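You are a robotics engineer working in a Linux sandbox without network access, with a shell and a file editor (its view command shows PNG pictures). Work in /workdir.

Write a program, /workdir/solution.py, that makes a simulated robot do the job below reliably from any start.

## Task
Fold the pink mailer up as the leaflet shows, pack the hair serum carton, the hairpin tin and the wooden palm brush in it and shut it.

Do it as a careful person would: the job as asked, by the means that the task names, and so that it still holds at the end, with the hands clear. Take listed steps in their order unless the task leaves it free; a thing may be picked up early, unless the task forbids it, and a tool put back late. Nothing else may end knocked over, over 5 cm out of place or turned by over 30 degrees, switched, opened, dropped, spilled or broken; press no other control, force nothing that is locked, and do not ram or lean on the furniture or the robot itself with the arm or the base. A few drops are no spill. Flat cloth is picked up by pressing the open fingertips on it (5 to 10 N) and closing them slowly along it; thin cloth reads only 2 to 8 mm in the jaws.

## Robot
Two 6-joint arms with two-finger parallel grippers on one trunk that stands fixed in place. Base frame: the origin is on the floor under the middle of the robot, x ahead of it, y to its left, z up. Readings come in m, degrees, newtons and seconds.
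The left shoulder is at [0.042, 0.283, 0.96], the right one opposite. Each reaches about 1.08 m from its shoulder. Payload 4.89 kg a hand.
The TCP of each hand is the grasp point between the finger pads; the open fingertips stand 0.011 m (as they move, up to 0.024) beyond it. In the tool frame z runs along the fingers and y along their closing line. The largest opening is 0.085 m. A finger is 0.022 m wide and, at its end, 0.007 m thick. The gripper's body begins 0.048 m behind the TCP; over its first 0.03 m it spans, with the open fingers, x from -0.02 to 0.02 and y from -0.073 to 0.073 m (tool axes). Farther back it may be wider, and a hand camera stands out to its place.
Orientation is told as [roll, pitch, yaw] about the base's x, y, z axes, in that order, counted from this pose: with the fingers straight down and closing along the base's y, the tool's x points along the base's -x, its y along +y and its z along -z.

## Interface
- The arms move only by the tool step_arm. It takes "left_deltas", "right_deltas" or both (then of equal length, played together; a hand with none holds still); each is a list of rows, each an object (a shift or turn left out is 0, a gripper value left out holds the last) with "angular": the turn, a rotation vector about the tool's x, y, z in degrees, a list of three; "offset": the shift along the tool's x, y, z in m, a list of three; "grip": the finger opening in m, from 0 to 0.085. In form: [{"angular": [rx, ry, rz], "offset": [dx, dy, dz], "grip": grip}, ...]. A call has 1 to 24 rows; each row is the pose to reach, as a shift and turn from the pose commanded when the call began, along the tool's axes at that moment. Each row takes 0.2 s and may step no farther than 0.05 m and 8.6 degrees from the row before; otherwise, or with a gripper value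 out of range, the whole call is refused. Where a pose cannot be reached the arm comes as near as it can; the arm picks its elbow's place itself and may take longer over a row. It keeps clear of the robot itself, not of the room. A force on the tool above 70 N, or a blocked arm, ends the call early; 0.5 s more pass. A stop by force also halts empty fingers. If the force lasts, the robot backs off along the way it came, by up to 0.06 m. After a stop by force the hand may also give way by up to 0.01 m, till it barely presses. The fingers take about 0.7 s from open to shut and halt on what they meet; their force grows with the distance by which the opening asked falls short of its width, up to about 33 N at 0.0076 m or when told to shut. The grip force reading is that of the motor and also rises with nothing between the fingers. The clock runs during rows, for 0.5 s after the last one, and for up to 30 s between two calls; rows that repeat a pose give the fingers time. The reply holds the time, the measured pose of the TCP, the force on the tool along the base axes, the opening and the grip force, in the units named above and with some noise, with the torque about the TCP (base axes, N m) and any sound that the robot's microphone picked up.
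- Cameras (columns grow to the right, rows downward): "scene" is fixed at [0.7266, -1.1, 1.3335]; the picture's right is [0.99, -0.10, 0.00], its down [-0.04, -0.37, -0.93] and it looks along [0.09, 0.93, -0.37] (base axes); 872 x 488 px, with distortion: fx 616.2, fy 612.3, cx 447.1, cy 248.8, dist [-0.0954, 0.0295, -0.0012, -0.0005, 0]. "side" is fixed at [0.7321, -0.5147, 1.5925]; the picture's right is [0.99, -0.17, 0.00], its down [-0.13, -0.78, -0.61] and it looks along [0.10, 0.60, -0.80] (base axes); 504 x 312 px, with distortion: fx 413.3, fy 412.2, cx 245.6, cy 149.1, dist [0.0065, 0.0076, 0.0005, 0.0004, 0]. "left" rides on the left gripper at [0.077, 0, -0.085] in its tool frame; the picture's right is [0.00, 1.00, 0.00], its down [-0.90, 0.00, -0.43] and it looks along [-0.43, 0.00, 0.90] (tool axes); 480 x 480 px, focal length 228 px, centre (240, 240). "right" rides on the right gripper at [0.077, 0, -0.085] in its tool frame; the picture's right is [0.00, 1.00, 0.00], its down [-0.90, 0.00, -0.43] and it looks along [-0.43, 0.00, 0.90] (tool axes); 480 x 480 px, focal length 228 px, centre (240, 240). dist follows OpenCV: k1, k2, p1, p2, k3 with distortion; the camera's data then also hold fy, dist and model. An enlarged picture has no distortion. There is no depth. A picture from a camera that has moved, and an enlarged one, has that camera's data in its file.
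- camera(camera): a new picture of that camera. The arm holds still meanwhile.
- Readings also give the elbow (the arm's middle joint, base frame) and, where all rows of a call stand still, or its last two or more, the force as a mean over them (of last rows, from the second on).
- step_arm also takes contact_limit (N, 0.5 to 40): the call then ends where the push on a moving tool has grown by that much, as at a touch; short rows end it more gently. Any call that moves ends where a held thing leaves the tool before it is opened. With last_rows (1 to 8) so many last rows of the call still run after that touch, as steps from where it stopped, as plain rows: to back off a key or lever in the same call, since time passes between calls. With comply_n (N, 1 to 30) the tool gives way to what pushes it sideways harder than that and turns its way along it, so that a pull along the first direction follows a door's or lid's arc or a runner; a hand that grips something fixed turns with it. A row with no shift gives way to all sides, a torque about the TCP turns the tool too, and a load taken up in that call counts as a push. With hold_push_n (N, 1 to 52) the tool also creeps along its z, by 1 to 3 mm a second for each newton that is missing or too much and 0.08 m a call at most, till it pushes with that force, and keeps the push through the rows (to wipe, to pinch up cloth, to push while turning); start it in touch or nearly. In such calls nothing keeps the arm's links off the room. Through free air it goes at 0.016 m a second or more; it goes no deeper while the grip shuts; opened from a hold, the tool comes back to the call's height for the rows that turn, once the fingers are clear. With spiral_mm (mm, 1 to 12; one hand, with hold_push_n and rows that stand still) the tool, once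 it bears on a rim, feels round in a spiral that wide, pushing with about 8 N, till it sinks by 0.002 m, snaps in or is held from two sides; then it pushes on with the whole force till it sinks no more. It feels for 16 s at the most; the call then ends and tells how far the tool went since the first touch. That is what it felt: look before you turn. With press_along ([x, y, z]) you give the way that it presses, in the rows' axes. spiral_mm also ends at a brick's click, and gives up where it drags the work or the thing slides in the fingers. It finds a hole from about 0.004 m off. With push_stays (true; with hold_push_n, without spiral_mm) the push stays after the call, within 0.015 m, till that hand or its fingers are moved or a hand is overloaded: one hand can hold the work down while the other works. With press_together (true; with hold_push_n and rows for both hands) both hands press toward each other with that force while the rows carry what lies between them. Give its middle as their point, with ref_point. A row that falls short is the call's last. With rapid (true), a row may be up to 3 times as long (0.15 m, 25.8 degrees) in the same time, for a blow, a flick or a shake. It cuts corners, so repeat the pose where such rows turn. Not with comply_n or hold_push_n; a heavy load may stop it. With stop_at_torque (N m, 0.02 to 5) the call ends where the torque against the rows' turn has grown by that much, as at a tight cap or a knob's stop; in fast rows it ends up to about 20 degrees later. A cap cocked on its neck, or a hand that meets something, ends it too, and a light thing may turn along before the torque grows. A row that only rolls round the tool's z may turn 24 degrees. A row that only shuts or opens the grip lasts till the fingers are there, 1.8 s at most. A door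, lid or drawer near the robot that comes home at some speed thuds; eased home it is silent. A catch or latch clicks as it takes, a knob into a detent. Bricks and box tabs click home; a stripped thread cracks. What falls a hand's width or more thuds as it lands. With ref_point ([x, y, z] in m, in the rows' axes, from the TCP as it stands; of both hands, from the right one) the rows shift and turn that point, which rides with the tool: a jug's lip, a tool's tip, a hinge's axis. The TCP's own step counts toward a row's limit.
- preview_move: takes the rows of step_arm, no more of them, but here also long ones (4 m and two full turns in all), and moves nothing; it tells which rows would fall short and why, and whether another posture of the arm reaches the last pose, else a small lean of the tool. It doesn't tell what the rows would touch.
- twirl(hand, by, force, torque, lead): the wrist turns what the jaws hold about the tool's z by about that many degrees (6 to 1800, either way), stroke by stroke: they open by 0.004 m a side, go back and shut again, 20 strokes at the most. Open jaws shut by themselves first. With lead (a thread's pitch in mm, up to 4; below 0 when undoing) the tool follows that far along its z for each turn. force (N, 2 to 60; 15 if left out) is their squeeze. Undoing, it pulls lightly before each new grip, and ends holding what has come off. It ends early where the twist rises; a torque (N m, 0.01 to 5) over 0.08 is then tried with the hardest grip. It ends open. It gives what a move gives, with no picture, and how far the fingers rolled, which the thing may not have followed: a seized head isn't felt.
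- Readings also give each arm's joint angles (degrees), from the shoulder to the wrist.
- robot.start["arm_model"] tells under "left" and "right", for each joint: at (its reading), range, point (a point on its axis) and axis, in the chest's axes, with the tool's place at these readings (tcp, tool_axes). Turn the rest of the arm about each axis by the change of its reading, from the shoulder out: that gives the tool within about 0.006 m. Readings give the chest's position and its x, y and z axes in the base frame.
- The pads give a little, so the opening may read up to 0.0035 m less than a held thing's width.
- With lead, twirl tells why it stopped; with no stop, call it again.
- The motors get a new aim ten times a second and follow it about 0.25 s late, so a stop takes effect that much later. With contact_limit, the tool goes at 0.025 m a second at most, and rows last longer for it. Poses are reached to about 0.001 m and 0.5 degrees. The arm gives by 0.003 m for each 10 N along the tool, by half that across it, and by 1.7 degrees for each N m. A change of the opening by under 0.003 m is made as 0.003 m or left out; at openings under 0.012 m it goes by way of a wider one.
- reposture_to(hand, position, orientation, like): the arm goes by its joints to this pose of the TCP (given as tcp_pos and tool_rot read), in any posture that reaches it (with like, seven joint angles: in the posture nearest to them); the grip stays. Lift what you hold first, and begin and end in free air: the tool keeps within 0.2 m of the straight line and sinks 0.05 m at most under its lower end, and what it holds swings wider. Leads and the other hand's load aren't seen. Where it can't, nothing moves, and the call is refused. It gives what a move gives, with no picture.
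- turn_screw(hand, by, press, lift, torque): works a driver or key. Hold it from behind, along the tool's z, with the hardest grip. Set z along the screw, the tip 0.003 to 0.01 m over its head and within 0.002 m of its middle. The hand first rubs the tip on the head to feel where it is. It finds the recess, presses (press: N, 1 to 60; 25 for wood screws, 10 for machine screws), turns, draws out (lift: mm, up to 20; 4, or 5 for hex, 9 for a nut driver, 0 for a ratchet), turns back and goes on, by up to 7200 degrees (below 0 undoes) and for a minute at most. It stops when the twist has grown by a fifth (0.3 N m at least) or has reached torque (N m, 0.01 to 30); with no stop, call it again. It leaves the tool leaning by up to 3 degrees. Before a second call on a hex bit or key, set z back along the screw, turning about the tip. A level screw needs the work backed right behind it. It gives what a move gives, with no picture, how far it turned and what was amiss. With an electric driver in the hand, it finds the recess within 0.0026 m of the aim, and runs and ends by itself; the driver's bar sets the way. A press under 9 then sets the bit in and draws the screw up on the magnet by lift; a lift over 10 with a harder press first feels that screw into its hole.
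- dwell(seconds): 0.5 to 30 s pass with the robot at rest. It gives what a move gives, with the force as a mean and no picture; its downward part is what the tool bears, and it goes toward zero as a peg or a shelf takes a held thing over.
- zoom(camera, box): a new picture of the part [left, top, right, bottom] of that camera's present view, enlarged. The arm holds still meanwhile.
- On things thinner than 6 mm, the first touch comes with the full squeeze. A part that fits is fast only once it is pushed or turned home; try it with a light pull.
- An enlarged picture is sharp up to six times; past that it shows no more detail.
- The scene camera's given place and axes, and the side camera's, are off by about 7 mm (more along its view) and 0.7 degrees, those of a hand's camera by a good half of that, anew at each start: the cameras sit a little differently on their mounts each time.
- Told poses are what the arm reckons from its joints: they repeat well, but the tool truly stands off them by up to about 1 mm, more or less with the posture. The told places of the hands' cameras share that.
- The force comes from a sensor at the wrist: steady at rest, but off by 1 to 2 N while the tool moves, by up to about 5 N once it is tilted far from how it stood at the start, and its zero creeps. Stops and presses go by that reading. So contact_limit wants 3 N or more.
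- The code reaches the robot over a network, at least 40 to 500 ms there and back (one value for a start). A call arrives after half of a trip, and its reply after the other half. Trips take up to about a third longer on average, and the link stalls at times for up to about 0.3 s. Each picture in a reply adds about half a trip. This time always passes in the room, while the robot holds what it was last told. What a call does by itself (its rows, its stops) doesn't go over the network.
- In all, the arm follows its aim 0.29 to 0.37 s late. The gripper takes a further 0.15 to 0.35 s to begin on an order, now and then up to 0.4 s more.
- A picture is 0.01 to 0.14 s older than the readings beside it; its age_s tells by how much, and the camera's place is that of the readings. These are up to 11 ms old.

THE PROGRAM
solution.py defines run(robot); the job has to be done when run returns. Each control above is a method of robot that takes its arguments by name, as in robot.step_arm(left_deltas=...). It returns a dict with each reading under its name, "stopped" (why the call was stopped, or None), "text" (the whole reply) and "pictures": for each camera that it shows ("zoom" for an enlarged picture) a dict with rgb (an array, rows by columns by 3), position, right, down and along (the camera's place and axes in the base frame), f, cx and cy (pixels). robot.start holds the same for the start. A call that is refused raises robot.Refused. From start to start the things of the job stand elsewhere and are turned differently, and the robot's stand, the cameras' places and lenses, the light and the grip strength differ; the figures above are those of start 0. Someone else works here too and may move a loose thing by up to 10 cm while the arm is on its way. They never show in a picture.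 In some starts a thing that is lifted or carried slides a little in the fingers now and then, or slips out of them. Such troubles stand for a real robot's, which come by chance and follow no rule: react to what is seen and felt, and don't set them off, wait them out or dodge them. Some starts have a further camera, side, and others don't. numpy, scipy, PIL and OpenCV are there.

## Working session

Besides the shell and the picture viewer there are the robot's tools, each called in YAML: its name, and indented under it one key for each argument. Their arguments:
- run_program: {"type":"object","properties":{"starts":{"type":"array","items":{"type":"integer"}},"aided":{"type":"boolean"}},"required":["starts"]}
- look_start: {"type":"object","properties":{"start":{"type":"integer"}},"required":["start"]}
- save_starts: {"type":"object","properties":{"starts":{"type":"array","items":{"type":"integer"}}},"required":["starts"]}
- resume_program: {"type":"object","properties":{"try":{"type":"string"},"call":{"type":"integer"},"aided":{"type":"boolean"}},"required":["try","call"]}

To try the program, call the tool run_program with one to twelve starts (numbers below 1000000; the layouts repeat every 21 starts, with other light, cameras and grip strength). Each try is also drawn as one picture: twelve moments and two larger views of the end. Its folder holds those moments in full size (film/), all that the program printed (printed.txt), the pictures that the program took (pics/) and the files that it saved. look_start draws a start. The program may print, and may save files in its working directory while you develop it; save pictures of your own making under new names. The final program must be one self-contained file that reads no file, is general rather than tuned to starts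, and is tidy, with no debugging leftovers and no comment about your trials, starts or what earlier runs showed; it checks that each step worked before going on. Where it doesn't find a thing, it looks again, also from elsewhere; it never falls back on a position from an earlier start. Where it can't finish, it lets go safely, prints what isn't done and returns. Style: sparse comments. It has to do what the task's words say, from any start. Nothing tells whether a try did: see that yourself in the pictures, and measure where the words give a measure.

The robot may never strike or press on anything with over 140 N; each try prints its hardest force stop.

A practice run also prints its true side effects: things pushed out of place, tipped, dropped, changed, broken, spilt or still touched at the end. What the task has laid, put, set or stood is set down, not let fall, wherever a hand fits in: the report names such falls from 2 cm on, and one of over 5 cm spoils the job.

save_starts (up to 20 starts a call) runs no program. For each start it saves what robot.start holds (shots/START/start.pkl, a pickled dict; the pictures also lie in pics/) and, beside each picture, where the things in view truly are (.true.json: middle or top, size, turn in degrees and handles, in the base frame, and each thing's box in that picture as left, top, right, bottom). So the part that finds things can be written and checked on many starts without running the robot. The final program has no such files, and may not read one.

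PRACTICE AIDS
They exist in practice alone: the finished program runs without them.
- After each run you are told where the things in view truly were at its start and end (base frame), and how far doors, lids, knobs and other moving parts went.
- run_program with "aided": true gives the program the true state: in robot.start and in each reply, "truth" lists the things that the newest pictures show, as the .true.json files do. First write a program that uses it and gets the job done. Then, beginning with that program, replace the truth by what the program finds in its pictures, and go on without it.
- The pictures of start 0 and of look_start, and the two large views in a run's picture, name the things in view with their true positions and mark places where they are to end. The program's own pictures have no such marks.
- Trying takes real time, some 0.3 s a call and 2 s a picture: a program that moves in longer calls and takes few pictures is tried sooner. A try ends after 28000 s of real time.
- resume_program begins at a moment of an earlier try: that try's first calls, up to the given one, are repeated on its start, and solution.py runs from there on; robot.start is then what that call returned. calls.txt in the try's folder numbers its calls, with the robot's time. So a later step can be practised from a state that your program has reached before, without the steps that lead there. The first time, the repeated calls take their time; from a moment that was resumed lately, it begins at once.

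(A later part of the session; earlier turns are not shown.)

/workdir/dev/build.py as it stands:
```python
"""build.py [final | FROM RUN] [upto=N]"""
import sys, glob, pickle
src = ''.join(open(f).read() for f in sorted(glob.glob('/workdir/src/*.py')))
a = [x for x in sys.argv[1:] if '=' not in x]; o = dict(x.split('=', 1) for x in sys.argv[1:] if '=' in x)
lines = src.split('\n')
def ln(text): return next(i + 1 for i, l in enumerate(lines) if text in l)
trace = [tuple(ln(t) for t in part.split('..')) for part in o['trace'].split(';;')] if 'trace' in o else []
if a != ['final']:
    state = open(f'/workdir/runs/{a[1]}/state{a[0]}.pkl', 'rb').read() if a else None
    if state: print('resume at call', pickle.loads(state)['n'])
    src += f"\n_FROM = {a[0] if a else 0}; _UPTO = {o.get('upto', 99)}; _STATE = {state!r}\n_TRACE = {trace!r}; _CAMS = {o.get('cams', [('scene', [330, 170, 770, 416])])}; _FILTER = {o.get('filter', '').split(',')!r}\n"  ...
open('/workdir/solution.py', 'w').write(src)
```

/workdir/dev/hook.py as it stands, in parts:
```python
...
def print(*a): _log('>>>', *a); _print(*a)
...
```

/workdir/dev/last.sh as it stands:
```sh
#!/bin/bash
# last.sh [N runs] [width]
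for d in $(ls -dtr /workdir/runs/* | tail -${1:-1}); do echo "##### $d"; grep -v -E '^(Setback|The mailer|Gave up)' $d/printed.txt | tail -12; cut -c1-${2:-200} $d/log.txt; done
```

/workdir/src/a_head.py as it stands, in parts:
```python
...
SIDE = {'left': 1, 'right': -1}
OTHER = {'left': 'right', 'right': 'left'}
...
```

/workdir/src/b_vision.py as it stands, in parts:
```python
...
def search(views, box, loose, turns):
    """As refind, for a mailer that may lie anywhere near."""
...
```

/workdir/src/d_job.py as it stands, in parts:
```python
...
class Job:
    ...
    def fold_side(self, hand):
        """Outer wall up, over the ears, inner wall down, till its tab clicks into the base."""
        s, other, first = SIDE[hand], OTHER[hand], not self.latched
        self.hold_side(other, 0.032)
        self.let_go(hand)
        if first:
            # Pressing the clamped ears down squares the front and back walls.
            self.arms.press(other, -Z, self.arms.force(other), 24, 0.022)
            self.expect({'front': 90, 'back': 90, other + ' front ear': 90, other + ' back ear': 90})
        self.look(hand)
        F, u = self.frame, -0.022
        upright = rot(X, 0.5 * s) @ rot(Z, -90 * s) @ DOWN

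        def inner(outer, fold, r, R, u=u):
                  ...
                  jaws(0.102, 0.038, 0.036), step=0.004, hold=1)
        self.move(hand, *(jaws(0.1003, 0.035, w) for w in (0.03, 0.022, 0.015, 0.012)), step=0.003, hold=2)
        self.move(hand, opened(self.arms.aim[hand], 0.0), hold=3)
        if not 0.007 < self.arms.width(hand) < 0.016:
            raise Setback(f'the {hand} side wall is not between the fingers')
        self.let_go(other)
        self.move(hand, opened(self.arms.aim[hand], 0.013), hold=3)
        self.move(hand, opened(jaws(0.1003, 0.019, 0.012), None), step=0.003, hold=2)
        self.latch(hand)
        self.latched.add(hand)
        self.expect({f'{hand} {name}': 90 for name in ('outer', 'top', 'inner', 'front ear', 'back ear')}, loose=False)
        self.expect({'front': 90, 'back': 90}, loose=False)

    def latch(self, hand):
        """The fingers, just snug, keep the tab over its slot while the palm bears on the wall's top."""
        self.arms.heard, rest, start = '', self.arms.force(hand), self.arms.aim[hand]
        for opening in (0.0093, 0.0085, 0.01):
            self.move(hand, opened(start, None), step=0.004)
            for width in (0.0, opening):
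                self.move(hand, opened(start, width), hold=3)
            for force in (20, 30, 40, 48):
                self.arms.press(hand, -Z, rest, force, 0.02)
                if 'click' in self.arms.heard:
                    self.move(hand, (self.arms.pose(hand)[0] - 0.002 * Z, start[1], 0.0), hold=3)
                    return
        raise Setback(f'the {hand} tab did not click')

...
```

resume_program:
  try: "033_start5"
  call: 122
  aided: true

```text
start 5: the program ran to its end; ended at 518 s after 187 calls; force stops 0; side effects: none; picture: runs/039_start5/film.png
truly, at the start (base frame, m): pink mailer middle [0.743, 0.19, 0.741], turned -75.0 degrees; hair serum carton middle [0.782, -0.166, 0.757], turned -102.0 degrees; pink mailer inside top [0.747, 0.191, 0.743], turned -75.0 degrees; hairpin tin middle [0.698, -0.155, 0.756], turned -95.0 degrees; wooden palm brush middle [0.866, -0.177, 0.757], turned -92.0 degrees; pink mailer left front ear middle [0.63, 0.281, 0.741], turned to -0.0 degrees (shut 90.0, open 0.0); pink mailer front wall middle [0.66, 0.167, 0.741], turned to -0.0 degrees (shut 90.0, open 0.0); goods board middle [0.782, -0.166, 0.744], turned -98.0 degrees; pink mailer left outer wall middle [0.708, 0.318, 0.741], turned to -0.0 degrees (shut 90.0, open 0.0); pink mailer left wall top middle [0.698, 0.355, 0.741], turned to -0.0 degrees (shut 90.0, open 0.0); pink mailer right front ear middle [0.692, 0.054, 0.741], turned to -0.0 degrees (shut 90.0, open 0.0); pink mailer left inner wall middle [0.688, 0.391, 0.741], turned to -0.0 degrees (shut 90.0, open 0.0); pink mailer left back ear middle [0.793, 0.326, 0.741], turned to 0.0 degrees (shut 90.0, open 0.0); pink mailer back wall middle [0.826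, 0.213, 0.741], turned to -0.0 degrees (shut 90.0, open 0.0); pink mailer right outer wall middle [0.778, 0.062, 0.741], turned to -0.0 degrees (shut 90.0, open 0.0); pink mailer right wall top middle [0.788, 0.025, 0.741], turned to -0.0 degrees (shut 90.0, open 0.0)
truly, at the end (base frame, m): pink mailer middle [0.709, 0.214, 0.741], turned -88.0 degrees; hair serum carton middle [0.782, -0.166, 0.757], turned -102.0 degrees; pink mailer inside top [0.713, 0.214, 0.743], turned -88.0 degrees; hairpin tin middle [0.698, -0.155, 0.756], turned -95.0 degrees; wooden palm brush middle [0.866, -0.177, 0.757], turned -92.0 degrees; pink mailer left front ear middle [0.678, 0.309, 0.774], turned to 88.7 degrees (shut 90.0, open 0.0); pink mailer left lid wing middle [0.785, 0.329, 0.851], turned to 0.1 degrees (shut 90.0, open 0.0); pink mailer left inner wall middle [0.702, 0.422, 0.742], turned to -0.1 degrees (shut 90.0, open 0.0); pink mailer left wall top middle [0.704, 0.385, 0.742], turned to -0.0 degrees (shut 90.0, open 0.0); pink mailer left outer wall middle [0.705, 0.347, 0.742], turned to 0.1 degrees (shut 90.0, open 0.0); pink mailer left back ear middle [0.735, 0.313, 0.774], turned to 82.4 degrees (shut 90.0, open 0.0); pink mailer front wall middle [0.658, 0.212, 0.776], turned to 90.8 degrees (shut 90.0, open 0.0); pink mailer lid middle [0.789, 0.216, 0.851], turned to -35.8 degrees (shut 90.0, open 0.0); pink mailer tuck flap middle [0.836, 0.218, 0.917], turned to -0.0 degrees (shut 90.0, open 0.0); pink mailer back wall middle [0.76, 0.216, 0.776], turned to 90.2 degrees (shut 90.0, open 0.0); goods board middle [0.782, -0.166, 0.744], turned -98.0 degrees
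truly, parts that move: pink mailer left front ear turns from 90 (shut) to 0 (open) degrees: -0 at the start, -0 to 91 on the way, 88.7 at the end; pink mailer front wall turns from 90 (shut) to 0 (open) degrees: -0 at the start, -0 to 92.7 on the way, 90.8 at the end; pink mailer left outer wall turns from 90 (shut) to 0 (open) degrees: -0 at the start, -0 to 0.1 on the way, 0.1 at the end; pink mailer left wall top turns from 90 (shut) to 0 (open) degrees: -0 at the start, -0 to -0 on the way, -0 at the end; pink mailer right front ear turns from 90 (shut) to 0 (open) degrees: -0 at the start, -0 to 90.4 on the way, 89.5 at the end; pink mailer left inner wall turns from 90 (shut) to 0 (open) degrees: -0 at the start, -0.1 to -0 on the way, -0.1 at the end; pink mailer left back ear turns from 90 (shut) to 0 (open) degrees: 0 at the start, 0 to 90.9 on the way, 82.4 at the end; pink mailer back wall turns from 90 (shut) to 0 (open) degrees: -0 at the start, -0 to 92.7 on the way, 90.2 at the end
Setback: the right tab did not click
Gave up (the right tab did not click). Not done: the right side, the left side, packing the carton, packing the tin, packing the brush, the left wing, the tuck, the right wing, shutting the lid
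```

```bash
cd /workdir; dev/last.sh 1 250 | sed -E 's/[lr][bf]e=[^ ]* //g; s/lo=0.[0-9] lt=-*0.[0-9] //; s/m=.*//'
```

```text
##### /workdir/runs/039_start5
== 5 fold_side right call 123 t=300
  [143] look r (0.707,0.212,1) ag=0.87/2 d=(0.2,2.3,0.2) fr=94/93 ba=92/93 li=-36/-36 rbe=86/85
   [168] latch:881 r F=[ 1 -2  6] w=9.3 z=39.9   | ba=90.8 fr=91.2 ri=121.0 ro=90.4 rt=58.5 
   [171] latch:881 r F=[1 0 0] w=10.2 z=40.2   | ba=90.4 fr=91.2 ri=121.2 ro=90.4 rt=57.8 
   [174] latch:883 r F=[-1 -2 10] w=9.6 z=39.7   | ba=90.4 fr=91.2 ri=118.9 ro=90.4 rt=60.7 
   [177] latch:883 r F=[-2 -3 16] w=9.6 z=39.1   | ba=90.4 fr=91.2 ri=112.9 ro=90.1 rt=67.0 
   [180] latch:883 r F=[-3 -4 22] w=9.6 z=38.7   | ba=90.4 fr=91.2 ri=111.7 ro=90.0 rt=68.3 
   [183] latch:883 r F=[ 0 -3 24] w=9.6 z=38.6   | ba=90.4 fr=91.2 ri=111.0 ro=90.0 rt=69.0 
   [186] latch:883 r F=[ 0 -4 28] w=9.6 z=38.3   | ba=90.4 fr=91.2 ri=110.5 ro=90.0 rt=69.5 
   [189] latch:883 r F=[-1 -5 33] w=9.6 z=38.0   | ba=90.3 fr=91.1 ri=88.8 ro=89.9 rt=91.6 
   [192] latch:883 r F=[-1 -2  4] w=9.6 z=35.5 stopped in row 3 (right hand): the held thing left the tool; the comma  | ba=90.3 fr=91.1 ri=85.7 ro=89.7 rt=94.6 
   [195] latch:883 r F=[-1 -1 32] w=9.9 z=35.9   | ba=90.3 fr=91.1 ri=85.7 ro=89.7 rt=94.7 
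   [198] latch:883 r F=[ 0 -1 32] w=9.9 z=35.9   | ba=90.3 fr=91.1 ri=85.6 ro=89.7 rt=94.7 
   [201] latch:883 r F=[-1 -1 36] w=9.9 z=35.9   | ba=90.3 fr=91.0 ri=85.6 ro=89.7 rt=94.7 
   [204] latch:883 r F=[-4 -4 38] w=9.9 z=35.8   | ba=90.3 fr=91.0 ri=85.6 ro=89.7 rt=94.8 
   [207] latch:883 r F=[-2 -2 43] w=9.9 z=35.7   | ba=90.3 fr=91.0 ri=85.6 ro=89.7 rt=94.8 
   [210] latch:883 r F=[-1 -4 47] w=9.9 z=35.6   | ba=90.3 fr=91.0 ri=85.6 ro=89.7 rt=94.8 
   [213] latch:883 r F=[-2 -4 52] w=9.9 z=35.5   | ba=90.3 fr=91.0 ri=85.6 ro=89.7 rt=94.8 
   [216] latch:883 r F=[-5 -5 56] w=9.9 z=35.4   | ba=90.3 fr=91.0 ri=85.6 ro=89.7 rt=94.8 
   [220] latch:881 r F=[0 0 0] w=9.6 z=38.2   | ba=90.3 fr=91.0 ri=85.9 ro=89.7 rt=94.5 
   [223] latch:881 r F=[ 0 -1  0] w=9.6 z=38.4   | ba=90.3 fr=91.0 ri=87.1 ro=89.7 rt=93.3 
   [226] latch:883 r F=[ 0 -2  6] w=9.6 z=37.5   | ba=90.3 fr=91.0 ri=87.3 ro=89.7 rt=93.1 
   [229] latch:883 r F=[-1 -3 12] w=9.6 z=37.1   | ba=90.3 fr=91.0 ri=87.3 ro=89.7 rt=93.1 
   [232] latch:883 r F=[-2 -4 17] w=9.6 z=36.8   | ba=90.2 fr=91.0 ri=87.3 ro=89.8 rt=93.1 
   [235] latch:883 r F=[-3 -4 24] w=9.3 z=36.6   | ba=90.2 fr=91.0 ri=87.3 ro=90.0 rt=93.1 
   [238] latch:883 r F=[-3 -5 26] w=9.6 z=36.6   | ba=90.2 fr=91.0 ri=87.3 ro=90.1 rt=93.1 
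   [241] latch:883 r F=[-4 -4 33] w=9.6 z=36.3   | ba=90.2 fr=91.0 ri=86.2 ro=90.1 rt=94.2 
   [244] latch:883 r F=[-4 -4 36] w=9.6 z=36.2   | ba=90.2 fr=91.0 ri=86.2 ro=90.1 rt=94.2 
   [247] latch:883 r F=[-4 -5 40] w=9.6 z=36.1   | ba=90.2 fr=91.0 ri=86.2 ro=90.2 rt=94.2 
   [250] latch:883 r F=[-5 -5 43] w=9.6 z=35.9   | ba=90.2 fr=91.0 ri=86.1 ro=90.2 rt=94.2 
   [253] latch:883 r F=[-5 -6 47] w=9.6 z=35.8   | ba=90.2 fr=90.9 ri=86.1 ro=90.2 rt=94.2 
   [256] latch:883 r F=[-5 -6 52] w=9.6 z=35.7   | ba=90.2 fr=90.9 ri=86.0 ro=90.2 rt=94.3 
   [259] latch:883 r F=[-5 -7 56] w=9.6 z=35.6   | ba=90.2 fr=90.9 ri=86.0 ro=90.3 rt=94.4 
   [263] latch:881 r F=[0 0 0] w=9.6 z=38.3   | ba=90.2 fr=90.9 ri=86.1 ro=89.7 rt=94.3 
   [266] latch:881 r F=[0 0 0] w=10.2 z=38.7   | ba=90.2 fr=90.9 ri=86.3 ro=89.6 rt=93.1 
   [269] latch:883 r F=[ 0 -2  5] w=10.2 z=37.5   | ba=90.2 fr=90.9 ri=86.8 ro=89.6 rt=92.6 
   [272] latch:883 r F=[-1 -2 12] w=10.2 z=37.0   | ba=90.2 fr=90.9 ri=86.8 ro=89.7 rt=92.6 
   [275] latch:883 r F=[-2 -3 18] w=10.2 z=36.6   | ba=90.2 fr=90.9 ri=86.8 ro=89.9 rt=92.6 
   [278] latch:883 r F=[-2 -4 23] w=10.9 z=36.5   | ba=90.2 fr=90.9 ri=86.7 ro=90.1 rt=92.7 
   [281] latch:883 r F=[-3 -4 26] w=10.9 z=36.3   | ba=90.2 fr=90.9 ri=86.7 ro=90.2 rt=93.7 
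   [284] latch:883 r F=[-4 -4 33] w=10.9 z=36.1   | ba=90.2 fr=90.9 ri=86.2 ro=90.3 rt=94.1 
   [287] latch:883 r F=[-4 -4 36] w=10.9 z=36.1   | ba=90.2 fr=90.9 ri=86.2 ro=90.3 rt=94.2 
   [290] latch:883 r F=[-5 -5 43] w=10.9 z=35.9   | ba=90.2 fr=90.9 ri=86.1 ro=90.3 rt=94.2 
   [293] latch:883 r F=[-5 -5 45] w=10.9 z=35.6   | ba=90.2 fr=90.9 ri=86.0 ro=90.3 rt=94.3 
   [296] latch:883 r F=[-5 -6 49] w=10.9 z=35.6   | ba=90.2 fr=90.9 ri=86.0 ro=90.3 rt=94.3 
   [299] latch:883 r F=[-5 -6 52] w=10.9 z=35.5   | ba=90.2 fr=90.9 ri=86.0 ro=90.3 rt=94.3 
   [302] latch:883 r F=[-5 -7 56] w=11.2 z=35.4   | ba=90.2 fr=90.9 ri=86.0 ro=90.3 rt=94.3 
>>> Setback: the right tab did not click
>>> Gave up (the right tab did not click). Not done: the right side, the left side, packing the carton, packing the tin, packing the brush, the left wing, the tuck, the right wing, shutting the lid
```

```bash
cd /workdir; python3 - <<'EOF'
p='src/d_job.py'; s=open(p).read()
s=s.replace("for opening in (0.0093, 0.0085, 0.01):","for opening in (0.0093, 0.0085, 0.01, 0.009, 0.0097):")
s=s.replace('''        s, other, first = SIDE[hand], OTHER[hand], not self.latched
''','''        s, other, first = SIDE[hand], OTHER[hand], not self.latched
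        if self.box[hand + ' outer'] > 82 and self.box[hand + ' top'] + self.box[hand + ' inner'] > 160:
            return self.note_latched(hand)
''')
s=s.replace('''        self.latch(hand)
        self.latched.add(hand)
''','''        self.latch(hand)
        self.note_latched(hand)

    def note_latched(self, hand):
        self.latched.add(hand)
''')
open(p,'w').write(s)
EOF
cat > dev/brief.sh <<'EOF'
#!/bin/bash
# brief.sh [N runs]: only what is unusual
for d in $(ls -dtr /workdir/runs/* | tail -${1:-1}); do echo "##### $d"; grep -v -E '^(Setback|The mailer|Gave up)' $d/printed.txt | tail -12
python3 - $d <<'PY'
import sys,re
L=open(sys.argv[1]+'/log.txt').read().split('\n'); step=''; shown=None; last=''
for l in L:
    if l.startswith('=='): step=l; continue
    odd = l.startswith('>>>') or 'confirm' in l or ('heard' in l and 'click' not in l) or 'reach' in l or 'stopped' in l and 'held thing' not in l
    m=re.search(r'ag=([\d.]+)/(\d) d=\(([-\d.]+),([-\d.]+),([-\d.]+)\)',l)
    if m and (float(m[1])<0.78 or max(abs(float(m[i])) for i in (3,4))>2.5 or abs(float(m[5]))>1.5): odd=True
    if any(abs(int(a)-int(b))>8 for a,b in re.findall(r'=(-?\d+)/(-?\d+) ?',re.sub(r'ag=\S+','',l))): odd=True
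    m=re.search(r'sh=([\d.]+) d=\(([-\d.]+),([-\d.]+),([-\d.]+)\).*tilt=(\d+)',l)
    if m and (float(m[1])<0.45 or max(abs(float(m[i])) for i in (2,3))>3 or abs(float(m[4]))>6 or int(m[5])>3): odd=True
    if 'click' in l: print('   click', re.search(r'F=\[.*?\] w=\S+',l)[0], end=';')
    if odd:
        if shown!=step: print('\n'+step); shown=step
        if l.startswith('>>> Setback') and last and 'look' in last: print('  (prev)'+last[:190])
        print(l[:190]); last=''
    else: last=l
print()
PY
done
EOF
chmod +x dev/brief.sh; python3 dev/build.py
```

```text
(no output)
```

run_program:
  starts: [1,2,16]
  aided: true

```text
start 1: the program crashed; ended at 830 s after 374 calls; force stops 0; side effects: none; picture: runs/040_start1/film.png
truly, at the start (base frame, m): pink mailer middle [0.749, 0.179, 0.741], turned -100.0 degrees; hair serum carton middle [0.823, -0.19, 0.757], turned -95.0 degrees; pink mailer inside top [0.753, 0.179, 0.743], turned -100.0 degrees; hairpin tin middle [0.738, -0.189, 0.756], turned -88.0 degrees; wooden palm brush middle [0.908, -0.192, 0.757], turned -85.0 degrees; pink mailer left front ear middle [0.686, 0.31, 0.741], turned to -0.0 degrees (shut 90.0, open 0.0); pink mailer left wall top middle [0.778, 0.348, 0.741], turned to -0.0 degrees (shut 90.0, open 0.0); pink mailer left inner wall middle [0.784, 0.384, 0.741], turned to -0.0 degrees (shut 90.0, open 0.0); pink mailer left outer wall middle [0.772, 0.31, 0.741], turned to -0.0 degrees (shut 90.0, open 0.0); pink mailer left back ear middle [0.852, 0.281, 0.741], turned to 0.0 degrees (shut 90.0, open 0.0); pink mailer front wall middle [0.665, 0.194, 0.741], turned to 0.0 degrees (shut 90.0, open 0.0); goods board middle [0.823, -0.19, 0.744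], turned -91.0 degrees; pink mailer right inner wall middle [0.714, -0.025, 0.741], turned to -0.0 degrees (shut 90.0, open 0.0); pink mailer back wall middle [0.834, 0.165, 0.741], turned to -0.0 degrees (shut 90.0, open 0.0); pink mailer right wall top middle [0.72, 0.011, 0.741], turned to -0.0 degrees (shut 90.0, open 0.0); pink mailer left lid wing middle [0.935, 0.261, 0.741], turned to 0.0 degrees (shut 90.0, open 0.0)
truly, at the end (base frame, m): pink mailer middle [0.699, 0.099, 0.741], turned -91.0 degrees; hair serum carton middle [0.7, 0.099, 0.752], turned -91.0 degrees; pink mailer inside top [0.703, 0.099, 0.743], turned -91.0 degrees; hairpin tin middle [0.699, 0.102, 0.769], turned -91.0 degrees; wooden palm brush middle [0.697, 0.101, 0.786], turned -90.0 degrees; pink mailer right wall top middle [0.697, 0.004, 0.811], turned to 86.9 degrees (shut 90.0, open 0.0); pink mailer right front ear middle [0.668, 0.004, 0.775], turned to 89.5 degrees (shut 90.0, open 0.0); pink mailer right outer wall middle [0.697, 0.0, 0.776], turned to 89.6 degrees (shut 90.0, open 0.0); pink mailer right lid wing middle [0.699, 0.014, 0.784], turned to 94.8 degrees (shut 90.0, open 0.0); pink mailer right inner wall middle [0.697, 0.008, 0.777], turned to 92.5 degrees (shut 90.0, open 0.0); pink mailer right back ear middle [0.725, 0.003, 0.774], turned to 89.5 degrees (shut 90.0, open 0.0); pink mailer front wall middle [0.647, 0.1, 0.776], turned to 89.4 degrees (shut 90.0, open 0.0); pink mailer tuck flap middle [0.65, 0.1, 0.777], turned to 89.1 degrees (shut 90.0, open 0.0); pink mailer lid middle [0.699, 0.099, 0.809], turned to 90.6 degrees (shut 90.0, open 0.0); pink mailer back wall middle [0.75, 0.098, 0.776], turned to 91.0 degrees (shut 90.0, open 0.0);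 pink mailer left lid wing middle [0.702, 0.184, 0.784], turned to 94.8 degrees (shut 90.0, open 0.0)
truly, parts that move: pink mailer left front ear turns from 90 (shut) to 0 (open) degrees: -0 at the start, -45.5 to 156.5 on the way, 89.4 at the end; pink mailer left wall top turns from 90 (shut) to 0 (open) degrees: -0 at the start, -0 to 91 on the way, 87.4 at the end; pink mailer left inner wall turns from 90 (shut) to 0 (open) degrees: -0 at the start, -0 to 133.9 on the way, 92 at the end; pink mailer left outer wall turns from 90 (shut) to 0 (open) degrees: -0 at the start, -0.1 to 90.4 on the way, 89.6 at the end; pink mailer left back ear turns from 90 (shut) to 0 (open) degrees: 0 at the start, -53.9 to 150.9 on the way, 89.5 at the end; pink mailer front wall turns from 90 (shut) to 0 (open) degrees: 0 at the start, 0 to 151.4 on the way, 89.4 at the end; pink mailer right inner wall turns from 90 (shut) to 0 (open) degrees: -0 at the start, -0 to 132.1 on the way, 92.5 at the end; pink mailer back wall turns from 90 (shut) to 0 (open) degrees: -0 at the start, -0 to 153.8 on the way, 91 at the end
Traceback (most recent call last):
  File "solution.py", line 1202, in run
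    def run(robot): _run(_Proxy(robot))
                    ~~~~^^^^^^^^^^^^^^^
  File "solution.py", line 1096, in run
    job.attempt(*steps[0][1:])
    ~~~~~~~~~~~^^^^^^^^^^^^^^^
  File "solution.py", line 1194, in _att
    return _attempt(self, step, *a)
  File "solution.py", line 1076, in attempt
    return step(*args)
  File "solution.py", line 1057, in shut
    self.look('right', GRAZING)
    ~~~~~~~~~^^^^^^^^^^^^^^^^^^
  File "solution.py", line 1173, in g
    else: _compare(self, name + ''.join(' ' + x[0] for x in a))
                                ~~~~~~~^^^^^^^^^^^^^^^^^^^^^^^
  File "solution.py", line 1173, in <genexpr>
    else: _compare(self, name + ''.join(' ' + x[0] for x in a))
                                        ~~~~^~~~~~
TypeError: can only concatenate str (not "tuple") to str

start 2: the program crashed; ended at 810 s after 378 calls; force stops 0; side effects: none; picture: runs/040_start2/film.png
truly, at the start (base frame, m): pink mailer middle [0.767, 0.19, 0.741], turned -104.0 degrees; hair serum carton middle [0.826, -0.162, 0.757], turned -101.0 degrees; pink mailer inside top [0.771, 0.189, 0.743], turned -104.0 degrees; hairpin tin middle [0.742, -0.152, 0.756], turned -94.0 degrees; wooden palm brush middle [0.911, -0.172, 0.757], turned -91.0 degrees; pink mailer front wall middle [0.684, 0.212, 0.741], turned to 0.0 degrees (shut 90.0, open 0.0); pink mailer left front ear middle [0.715, 0.325, 0.741], turned to -0.0 degrees (shut 90.0, open 0.0); pink mailer right front ear middle [0.656, 0.097, 0.741], turned to -0.0 degrees (shut 90.0, open 0.0); pink mailer left outer wall middle [0.801, 0.319, 0.741], turned to -0.0 degrees (shut 90.0, open 0.0); pink mailer right outer wall middle [0.734, 0.061, 0.741], turned to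 -0.0 degrees (shut 90.0, open 0.0); pink mailer left wall top middle [0.81, 0.356, 0.741], turned to -0.0 degrees (shut 90.0, open 0.0); pink mailer right wall top middle [0.725, 0.025, 0.741], turned to -0.0 degrees (shut 90.0, open 0.0); pink mailer left inner wall middle [0.819, 0.391, 0.741], turned to -0.0 degrees (shut 90.0, open 0.0); pink mailer right inner wall middle [0.716, -0.011, 0.741], turned to -0.0 degrees (shut 90.0, open 0.0); pink mailer back wall middle [0.851, 0.169, 0.741], turned to -0.0 degrees (shut 90.0, open 0.0); pink mailer left back ear middle [0.879, 0.283, 0.741], turned to 0.0 degrees (shut 90.0, open 0.0)
truly, at the end (base frame, m): pink mailer middle [0.7, 0.098, 0.741], turned -90.0 degrees; hair serum carton middle [0.701, 0.097, 0.752], turned -90.0 degrees; pink mailer inside top [0.704, 0.098, 0.743], turned -90.0 degrees; hairpin tin middle [0.699, 0.099, 0.769], turned -90.0 degrees; wooden palm brush middle [0.697, 0.098, 0.786], turned -90.0 degrees; pink mailer right wall top middle [0.7, 0.003, 0.811], turned to 85.8 degrees (shut 90.0, open 0.0); pink mailer right front ear middle [0.671, 0.003, 0.775], turned to 89.5 degrees (shut 90.0, open 0.0); pink mailer right outer wall middle [0.7, -0.001, 0.776], turned to 89.6 degrees (shut 90.0, open 0.0); pink mailer right lid wing middle [0.702, 0.013, 0.784], turned to 94.8 degrees (shut 90.0, open 0.0); pink mailer right inner wall middle [0.7, 0.006, 0.777], turned to 93.6 degrees (shut 90.0, open 0.0); pink mailer right back ear middle [0.729, 0.003, 0.774], turned to 89.5 degrees (shut 90.0, open 0.0); pink mailer tuck flap middle [0.651, 0.098, 0.777], turned to 89.5 degrees (shut 90.0, open 0.0); pink mailer front wall middle [0.648, 0.098, 0.776], turned to 89.3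 degrees (shut 90.0, open 0.0); pink mailer lid middle [0.701, 0.098, 0.809], turned to 90.1 degrees (shut 90.0, open 0.0); pink mailer back wall middle [0.751, 0.098, 0.776], turned to 91.0 degrees (shut 90.0, open 0.0); goods board middle [0.826, -0.162, 0.744], turned -97.0 degrees
truly, parts that move: pink mailer front wall turns from 90 (shut) to 0 (open) degrees: 0 at the start, 0 to 151.6 on the way, 89.3 at the end; pink mailer left front ear turns from 90 (shut) to 0 (open) degrees: -0 at the start, -46.1 to 161.8 on the way, 89.4 at the end; pink mailer right front ear turns from 90 (shut) to 0 (open) degrees: -0 at the start, -46.1 to 158.7 on the way, 89.5 at the end; pink mailer left outer wall turns from 90 (shut) to 0 (open) degrees: -0 at the start, -0 to 90.4 on the way, 89.6 at the end; pink mailer right outer wall turns from 90 (shut) to 0 (open) degrees: -0 at the start, -0.6 to 90.4 on the way, 89.6 at the end; pink mailer left wall top turns from 90 (shut) to 0 (open) degrees: -0 at the start, -0 to 91.7 on the way, 87.7 at the end; pink mailer right wall top turns from 90 (shut) to 0 (open) degrees: -0 at the start, -0.2 to 91.2 on the way, 85.8 at the end; pink mailer left inner wall turns from 90 (shut) to 0 (open) degrees: -0 at the start, -0 to 130 on the way, 91.7 at the end
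Traceback (most recent call last):
  File "solution.py", line 1202, in run
    def run(robot): _run(_Proxy(robot))
                    ~~~~^^^^^^^^^^^^^^^
  File "solution.py", line 1096, in run
    job.attempt(*steps[0][1:])
    ~~~~~~~~~~~^^^^^^^^^^^^^^^
  File "solution.py", line 1194, in _att
    return _attempt(self, step, *a)
  File "solution.py", line 1076, in attempt
    return step(*args)
  File "solution.py", line 1057, in shut
    self.look('right', GRAZING)
    ~~~~~~~~~^^^^^^^^^^^^^^^^^^
  File "solution.py", line 1173, in g
    else: _compare(self, name + ''.join(' ' + x[0] for x in a))
                                ~~~~~~~^^^^^^^^^^^^^^^^^^^^^^^
  File "solution.py", line 1173, in <genexpr>
    else: _compare(self, name + ''.join(' ' + x[0] for x in a))
                                        ~~~~^~~~~~
TypeError: can only concatenate str (not "tuple") to str

start 16: the program crashed; ended at 896 s after 417 calls; force stops 0; side effects: none; picture: runs/040_start16/film.png
truly, at the start (base frame, m): pink mailer middle [0.759, 0.21, 0.741], turned -126.0 degrees; hair serum carton middle [0.819, -0.153, 0.757], turned -75.0 degrees; pink mailer inside top [0.763, 0.208, 0.743], turned -126.0 degrees; hairpin tin middle [0.739, -0.181, 0.756], turned -68.0 degrees; wooden palm brush middle [0.899, -0.125, 0.757], turned -65.0 degrees; pink mailer left front ear middle [0.76, 0.355, 0.741], turned to -0.0 degrees (shut 90.0, open 0.0); pink mailer front wall middle [0.69, 0.261, 0.741], turned to 0.0 degrees (shut 90.0, open 0.0); pink mailer left outer wall middle [0.837, 0.318, 0.741], turned to -0.0 degrees (shut 90.0, open 0.0); pink mailer left wall top middle [0.859, 0.349, 0.741], turned to -0.0 degrees (shut 90.0, open 0.0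); pink mailer left inner wall middle [0.881, 0.379, 0.741], turned to -0.0 degrees (shut 90.0, open 0.0); pink mailer right front ear middle [0.622, 0.165, 0.741], turned to -0.0 degrees (shut 90.0, open 0.0); pink mailer left back ear middle [0.897, 0.256, 0.741], turned to 0.0 degrees (shut 90.0, open 0.0); goods board middle [0.819, -0.153, 0.744], turned -71.0 degrees; pink mailer back wall middle [0.829, 0.16, 0.741], turned to -0.0 degrees (shut 90.0, open 0.0); pink mailer right outer wall middle [0.681, 0.103, 0.741], turned to -0.0 degrees (shut 90.0, open 0.0); pink mailer right wall top middle [0.659, 0.072, 0.741], turned to -0.0 degrees (shut 90.0, open 0.0)
truly, at the end (base frame, m): pink mailer middle [0.698, 0.1, 0.741], turned -91.0 degrees; hair serum carton middle [0.699, 0.098, 0.752], turned -90.0 degrees; pink mailer inside top [0.702, 0.1, 0.743], turned -91.0 degrees; hairpin tin middle [0.698, 0.101, 0.769], turned -90.0 degrees; wooden palm brush middle [0.697, 0.101, 0.786], turned -89.0 degrees; pink mailer right wall top middle [0.697, 0.005, 0.811], turned to 90.2 degrees (shut 90.0, open 0.0); pink mailer right front ear middle [0.668, 0.005, 0.775], turned to 89.4 degrees (shut 90.0, open 0.0); pink mailer right outer wall middle [0.697, 0.002, 0.776], turned to 89.6 degrees (shut 90.0, open 0.0); pink mailer right lid wing middle [0.699, 0.015, 0.784], turned to 93.7 degrees (shut 90.0, open 0.0); pink mailer right inner wall middle [0.697, 0.009, 0.777], turned to 89.2 degrees (shut 90.0, open 0.0); pink mailer right back ear middle [0.725, 0.005, 0.774], turned to 89.5 degrees (shut 90.0, open 0.0); pink mailer tuck flap middle [0.649, 0.101, 0.777], turned to 89.6 degrees (shut 90.0, open 0.0); pink mailer front wall middle [0.646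, 0.101, 0.776], turned to 89.3 degrees (shut 90.0, open 0.0); pink mailer lid middle [0.699, 0.1, 0.81], turned to 90.0 degrees (shut 90.0, open 0.0); pink mailer back wall middle [0.749, 0.099, 0.776], turned to 91.1 degrees (shut 90.0, open 0.0); goods board middle [0.819, -0.153, 0.744], turned -71.0 degrees
truly, parts that move: pink mailer left front ear turns from 90 (shut) to 0 (open) degrees: -0 at the start, -53.9 to 159.8 on the way, 89.4 at the end; pink mailer front wall turns from 90 (shut) to 0 (open) degrees: 0 at the start, 0 to 153.7 on the way, 89.3 at the end; pink mailer left outer wall turns from 90 (shut) to 0 (open) degrees: -0 at the start, -0.1 to 90.4 on the way, 89.6 at the end; pink mailer left wall top turns from 90 (shut) to 0 (open) degrees: -0 at the start, -0.1 to 93.3 on the way, 89.4 at the end; pink mailer left inner wall turns from 90 (shut) to 0 (open) degrees: -0 at the start, -0 to 134 on the way, 90 at the end; pink mailer right front ear turns from 90 (shut) to 0 (open) degrees: -0 at the start, -53.9 to 159.7 on the way, 89.4 at the end; pink mailer left back ear turns from 90 (shut) to 0 (open) degrees: 0 at the start, -50.3 to 151.4 on the way, 89.5 at the end; pink mailer back wall turns from 90 (shut) to 0 (open) degrees: -0 at the start, -0 to 152.7 on the way, 91.1 at the end
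Setback: the front fold stands at 2 degrees
Traceback (most recent call last):
  File "solution.py", line 1202, in run
    def run(robot): _run(_Proxy(robot))
                    ~~~~^^^^^^^^^^^^^^^
  File "solution.py", line 1096, in run
    job.attempt(*steps[0][1:])
    ~~~~~~~~~~~^^^^^^^^^^^^^^^
  File "solution.py", line 1194, in _att
    return _attempt(self, step, *a)
  File "solution.py", line 1076, in attempt
    return step(*args)
  File "solution.py", line 1057, in shut
    self.look('right', GRAZING)
    ~~~~~~~~~^^^^^^^^^^^^^^^^^^
  File "solution.py", line 1173, in g
    else: _compare(self, name + ''.join(' ' + x[0] for x in a))
                                ~~~~~~~^^^^^^^^^^^^^^^^^^^^^^^
  File "solution.py", line 1173, in <genexpr>
    else: _compare(self, name + ''.join(' ' + x[0] for x in a))
                                        ~~~~^~~~~~
TypeError: can only concatenate str (not "tuple") to str
```

```bash
cd /workdir; dev/brief.sh 3
```

```text
##### /workdir/runs/040_start2
  File "solution.py", line 1076, in attempt
    return step(*args)
  File "solution.py", line 1057, in shut
    self.look('right', GRAZING)
    ~~~~~~~~~^^^^^^^^^^^^^^^^^^
  File "solution.py", line 1173, in g
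    else: _compare(self, name + ''.join(' ' + x[0] for x in a))
                                ~~~~~~~^^^^^^^^^^^^^^^^^^^^^^^
  File "solution.py", line 1173, in <genexpr>
    else: _compare(self, name + ''.join(' ' + x[0] for x in a))
                                        ~~~~^~~~~~
TypeError: can only concatenate str (not "tuple") to str
   click F=[-2 -2 19] w=9.9;   click F=[-1 -1  3] w=9.6;
##### /workdir/runs/040_start1
  File "solution.py", line 1076, in attempt
    return step(*args)
  File "solution.py", line 1057, in shut
    self.look('right', GRAZING)
    ~~~~~~~~~^^^^^^^^^^^^^^^^^^
  File "solution.py", line 1173, in g
    else: _compare(self, name + ''.join(' ' + x[0] for x in a))
                                ~~~~~~~^^^^^^^^^^^^^^^^^^^^^^^
  File "solution.py", line 1173, in <genexpr>
    else: _compare(self, name + ''.join(' ' + x[0] for x in a))
                                        ~~~~^~~~~~
TypeError: can only concatenate str (not "tuple") to str
   click F=[-1  1  3] w=10.1;   click F=[-1 -1  2] w=10.1;
##### /workdir/runs/040_start16
  File "solution.py", line 1076, in attempt
    return step(*args)
  File "solution.py", line 1057, in shut
    self.look('right', GRAZING)
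    ~~~~~~~~~^^^^^^^^^^^^^^^^^^
  File "solution.py", line 1173, in g
    else: _compare(self, name + ''.join(' ' + x[0] for x in a))
                                ~~~~~~~^^^^^^^^^^^^^^^^^^^^^^^
  File "solution.py", line 1173, in <genexpr>
    else: _compare(self, name + ''.join(' ' + x[0] for x in a))
                                        ~~~~^~~~~~
TypeError: can only concatenate str (not "tuple") to str

== 1 fold_front  call 18 t=34
  (prev)  [64] look l (0.763,0.208,-37) ag=0.94/2 d=(-0.3,-0.7,-0.1) fr=2/3 lfe=2/0 rfe=4/0
>>> Setback: the front fold stands at 2 degrees
   click F=[-2 -5 28] w=10.5;   click F=[-3  2 20] w=9.5;
```

```bash
cd /workdir && cat dev/hook.py && cat dev/build.py && wc -l src/* && ls runs | tail -10
```

```text
# ======== development hook (not part of the final program)
import pickle as _pk, sys as _sys, time as _time, os as _os
_LOG = open('log.txt', 'w'); _print = print; _S = {'n': 0, 'truth': {}, 'views': [], 'looks': 0, 't': 0}
def _log(*a): _LOG.write(' '.join(str(x) for x in a) + '\n'); _LOG.flush()
def print(*a): _log('>>>', *a); _print(*a)
_NAMES = {'front wall': 'front', 'back wall': 'back', 'lid': 'lid', 'tuck flap': 'tuck'}
for _s in SIDE:
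    _NAMES.update({f'{_s} {a}': f'{_s} {b}' for a, b in (('front ear', 'front ear'), ('back ear', 'back ear'), ('outer wall', 'outer'), ('wall top', 'top'), ('inner wall', 'inner'), ('lid wing', 'wing'))})
def _short(n): return ''.join(w[0] for w in n.split()) if ' ' in n else n[:2]
class _Proxy:
    def __init__(s, robot): s._r = robot; s.start = robot.start; s.Refused = robot.Refused
    def __getattr__(s, name):
        f = getattr(s._r, name)
        def call(**k):
            r = f(**k); _S['n'] += 1; _S['t'] = r.get('time_s', _S['t'])
            if name == 'zoom':
                for t in r.get('truth') or []: _S['truth'][t['name'].replace('pink mailer ', '')] = t
            else:
                fr = _sys._getframe(1)
                while fr and fr.f_code.co_name in ('move', '_split', 'dwell', 'call', 'view', 'park', 'press'): fr = fr.f_back
                extra = [l for l in r['text'].split('\n') if l and not l.startswith(('left_', 'right_', 'time_s', 'chest', 'left joints', 'right joints', 'stopped in'))]
                h = 'left' if 'left_deltas' in k else 'right'; F = np.round(r[h + '_ft_force']).astype(int)
                line = f"   [{_S['n']}] {fr.f_code.co_name}:{fr.f_lineno} {h[0]} F={F} w={r[h + '_grip_width'] * 1000:.1f} z={(r[h + '_tcp_pos'][2] - .74) * 1000:.1f} {(r['stopped'] or '')[:70]} {';'.join(extra)[:120]}"
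                if any(a <= fr.f_lineno <= b for a, b in _TRACE):
                    T = {}
                    for cam, box in _CAMS:
                        q = s._r.zoom(camera=cam, box=box); _S['n'] += 1
                        T.update({t['name'].replace('pink mailer ', ''): t for t in q.get('truth') or []})
                    line += ' | ' + ' '.join(f"{_short(_NAMES[n])}={t['now']:.1f}" for n, t in sorted(T.items()) if n in _NAMES and any(w in _NAMES[n] for w in _FILTER))
                    if 'pink mailer' in T: line += f" m={np.round(np.array(T['pink mailer']['centre']) * 1000, 1)}"
                    _log(line)
                _ALL.write(line + '\n'); _ALL.flush()
                if extra or r['stopped'] and 'held thing' not in r['stopped'] and 'contact_limit' not in k: _log(line)
            return r
        return call
_ALL = open('all.txt', 'w')
def _compare(job, tag):
    T = _S['truth']; b = job.box; s = ''
    if 'pink mailer' in T:
        m = T['pink mailer']; s = f"d=({(b['x'] - m['centre'][0]) * 1000:.1f},{(b['y'] - m['centre'][1]) * 1000:.1f},{wrap(b['yaw'] - m['yaw'] - 90, 180):.1f})"
    tr = {_NAMES[n]: t['now'] for n, t in T.items() if n in _NAMES}
    for n in FLAT:
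        if n in job.loose or n in tr and abs(tr[n] - b[n]) > 5: s += f" {_short(n)}={b[n]:.0f}" + (f"/{tr[n]:.0f}" if n in tr else '')
    a = agreement(_S['views'], b) if _S['views'] else (0, 0)
    _log(f"  [{_S['n']}] {tag} ({b['x']:.3f},{b['y']:.3f},{b['yaw']:.0f}) ag={a[0]:.2f}/{len(_S['views'])} {s}")
_picture = Job.picture
def _pic(self, hand, window=WIDE):
    v = _picture(self, hand, window); _S['views'].append(v); return v
Job.picture = _pic
def _dump(job, before, tag):
    _S['looks'] += 1
    _pk.dump({'tag': tag, 'before': before, 'box': job.box, 'loose': job.loose, 'truth': _S['truth'], 'errors': job.errors, 'tints': job.tints,
              'views': [(v.camera, v.told, v.f, v.centre) for v in _S['views']]}, open(f"look{_S['looks']:02d}.pkl", 'wb'))
def _wrap(name):
    f = getattr(Job, name)
    def g(self, *a):
        _S['truth'] = {}; _S['views'] = []; before = dict(self.box or {})
        try: return f(self, *a)
        finally:
            if self.box:
                if name == 'confirm':
                    ag = agreement(_S['views'], self.box, 0.006); _ALL.write(f'confirm {ag}\n')
                    if ag[1] > 0.25 or ag[0] < 0.4: _log(f"  [{_S['n']}] confirm {a} {ag[0]:.2f} {ag[1]:.2f}")
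                else: _compare(self, name + ''.join(' ' + x[0] for x in a))
                _dump(self, before, name)
    setattr(Job, name, g)
for _n in ('look', 'survey', 'confirm'): _wrap(_n)
_spot = spot_good; _GN = {'carton': 'hair serum carton', 'tin': 'hairpin tin', 'brush': 'wooden palm brush'}
def spot_good(view, name, foot):
    it, sh = _spot(view, name, foot); t = _S['truth'].get(_GN[name])
    _log(f"  [{_S['n']}] {name} ({it['x']:.3f},{it['y']:.3f},{it['yaw']:.0f}) sh={sh:.2f}" + (f" d=({(it['x'] - t['centre'][0]) * 1000:.0f},{(it['y'] - t['centre'][1]) * 1000:.0f},{wrap(it['yaw'] - t['yaw'] - 90, 180):.0f}) z={t['foot_top_z']} tilt={t['tilt']}" if t else ''))
    return it, sh
_attempt = Job.attempt; _KEEP = ('errors', 'tints', 'box', 'seen', 'loose', 'fresh', 'holds', 'latched', 'packed')
def _att(self, step, *a):
    i = _S['step'] = _S.get('step', -1) + 1
    if i < _FROM: return
    if i > _UPTO: raise GiveUp('dev stop')
    if i == _FROM and _STATE:
        d = _pk.loads(_STATE); _S['n'] = d['n']; self.arms.aim = d['aim']; self.__dict__.update({k: d[k] for k in _KEEP if k in d})
        self.arms.dwell(0.5)
        if 'seen' not in d: self.seen = dict(self.box)
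    if i: self.arms.dwell(0.5) if 'left_tcp_pos' not in self.arms.reply else 0
    _pk.dump({'n': _S['n'], 'aim': self.arms.aim, **{k: getattr(self, k) for k in _KEEP}}, open(f'state{i}.pkl', 'wb'))
    _log(f"== {i} {step.__name__} {' '.join(a)} call {_S['n']} t={_S['t']:.0f}")
    return _attempt(self, step, *a)
Job.attempt = _att
_init = Arms.__init__
def _ini(self, robot):
    if 'left_tcp_pos' not in robot.start: robot.start = robot.dwell(seconds=0.5)
    _init(self, robot)
Arms.__init__ = _ini
_run = run
def run(robot): _run(_Proxy(robot))
_move = Arms.move
def _split(self, hand, *poses, **k):
    no = _sys._getframe(1).f_lineno
    if len(poses) > 1 and any(a <= no <= b for a, b in _TRACE):
        for p in poses: r = _move(self, hand, p, **{**k, 'hold': max(1, k.get('hold', 0) if p is poses[-1] else 1)})
        return r
    return _move(self, hand, *poses, **k)
Arms.move = _split
"""build.py [final | FROM RUN] [upto=N]"""
import sys, glob, pickle
src = ''.join(open(f).read() for f in sorted(glob.glob('/workdir/src/*.py')))
a = [x for x in sys.argv[1:] if '=' not in x]; o = dict(x.split('=', 1) for x in sys.argv[1:] if '=' in x)
lines = src.split('\n')
def ln(text): return next(i + 1 for i, l in enumerate(lines) if text in l)
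trace = [tuple(ln(t) for t in part.split('..')) for part in o['trace'].split(';;')] if 'trace' in o else []
if a != ['final']:
    state = open(f'/workdir/runs/{a[1]}/state{a[0]}.pkl', 'rb').read() if a else None
    if state: print('resume at call', pickle.loads(state)['n'])
    src += f"\n_FROM = {a[0] if a else 0}; _UPTO = {o.get('upto', 99)}; _STATE = {state!r}\n_TRACE = {trace!r}; _CAMS = {o.get('cams', [('scene', [330, 170, 770, 416])])}; _FILTER = {o.get('filter', '').split(',')!r}\n" + open('/workdir/dev/hook.py').read()
open('/workdir/solution.py', 'w').write(src)
   50 src/a_head.py
  318 src/b_vision.py
  107 src/c_arms.py
  629 src/d_job.py
 1104 total
033_start5
034_start1
035_start1
036_start5
037_start5
038_start5
039_start5
040_start1
040_start16
040_start2
```

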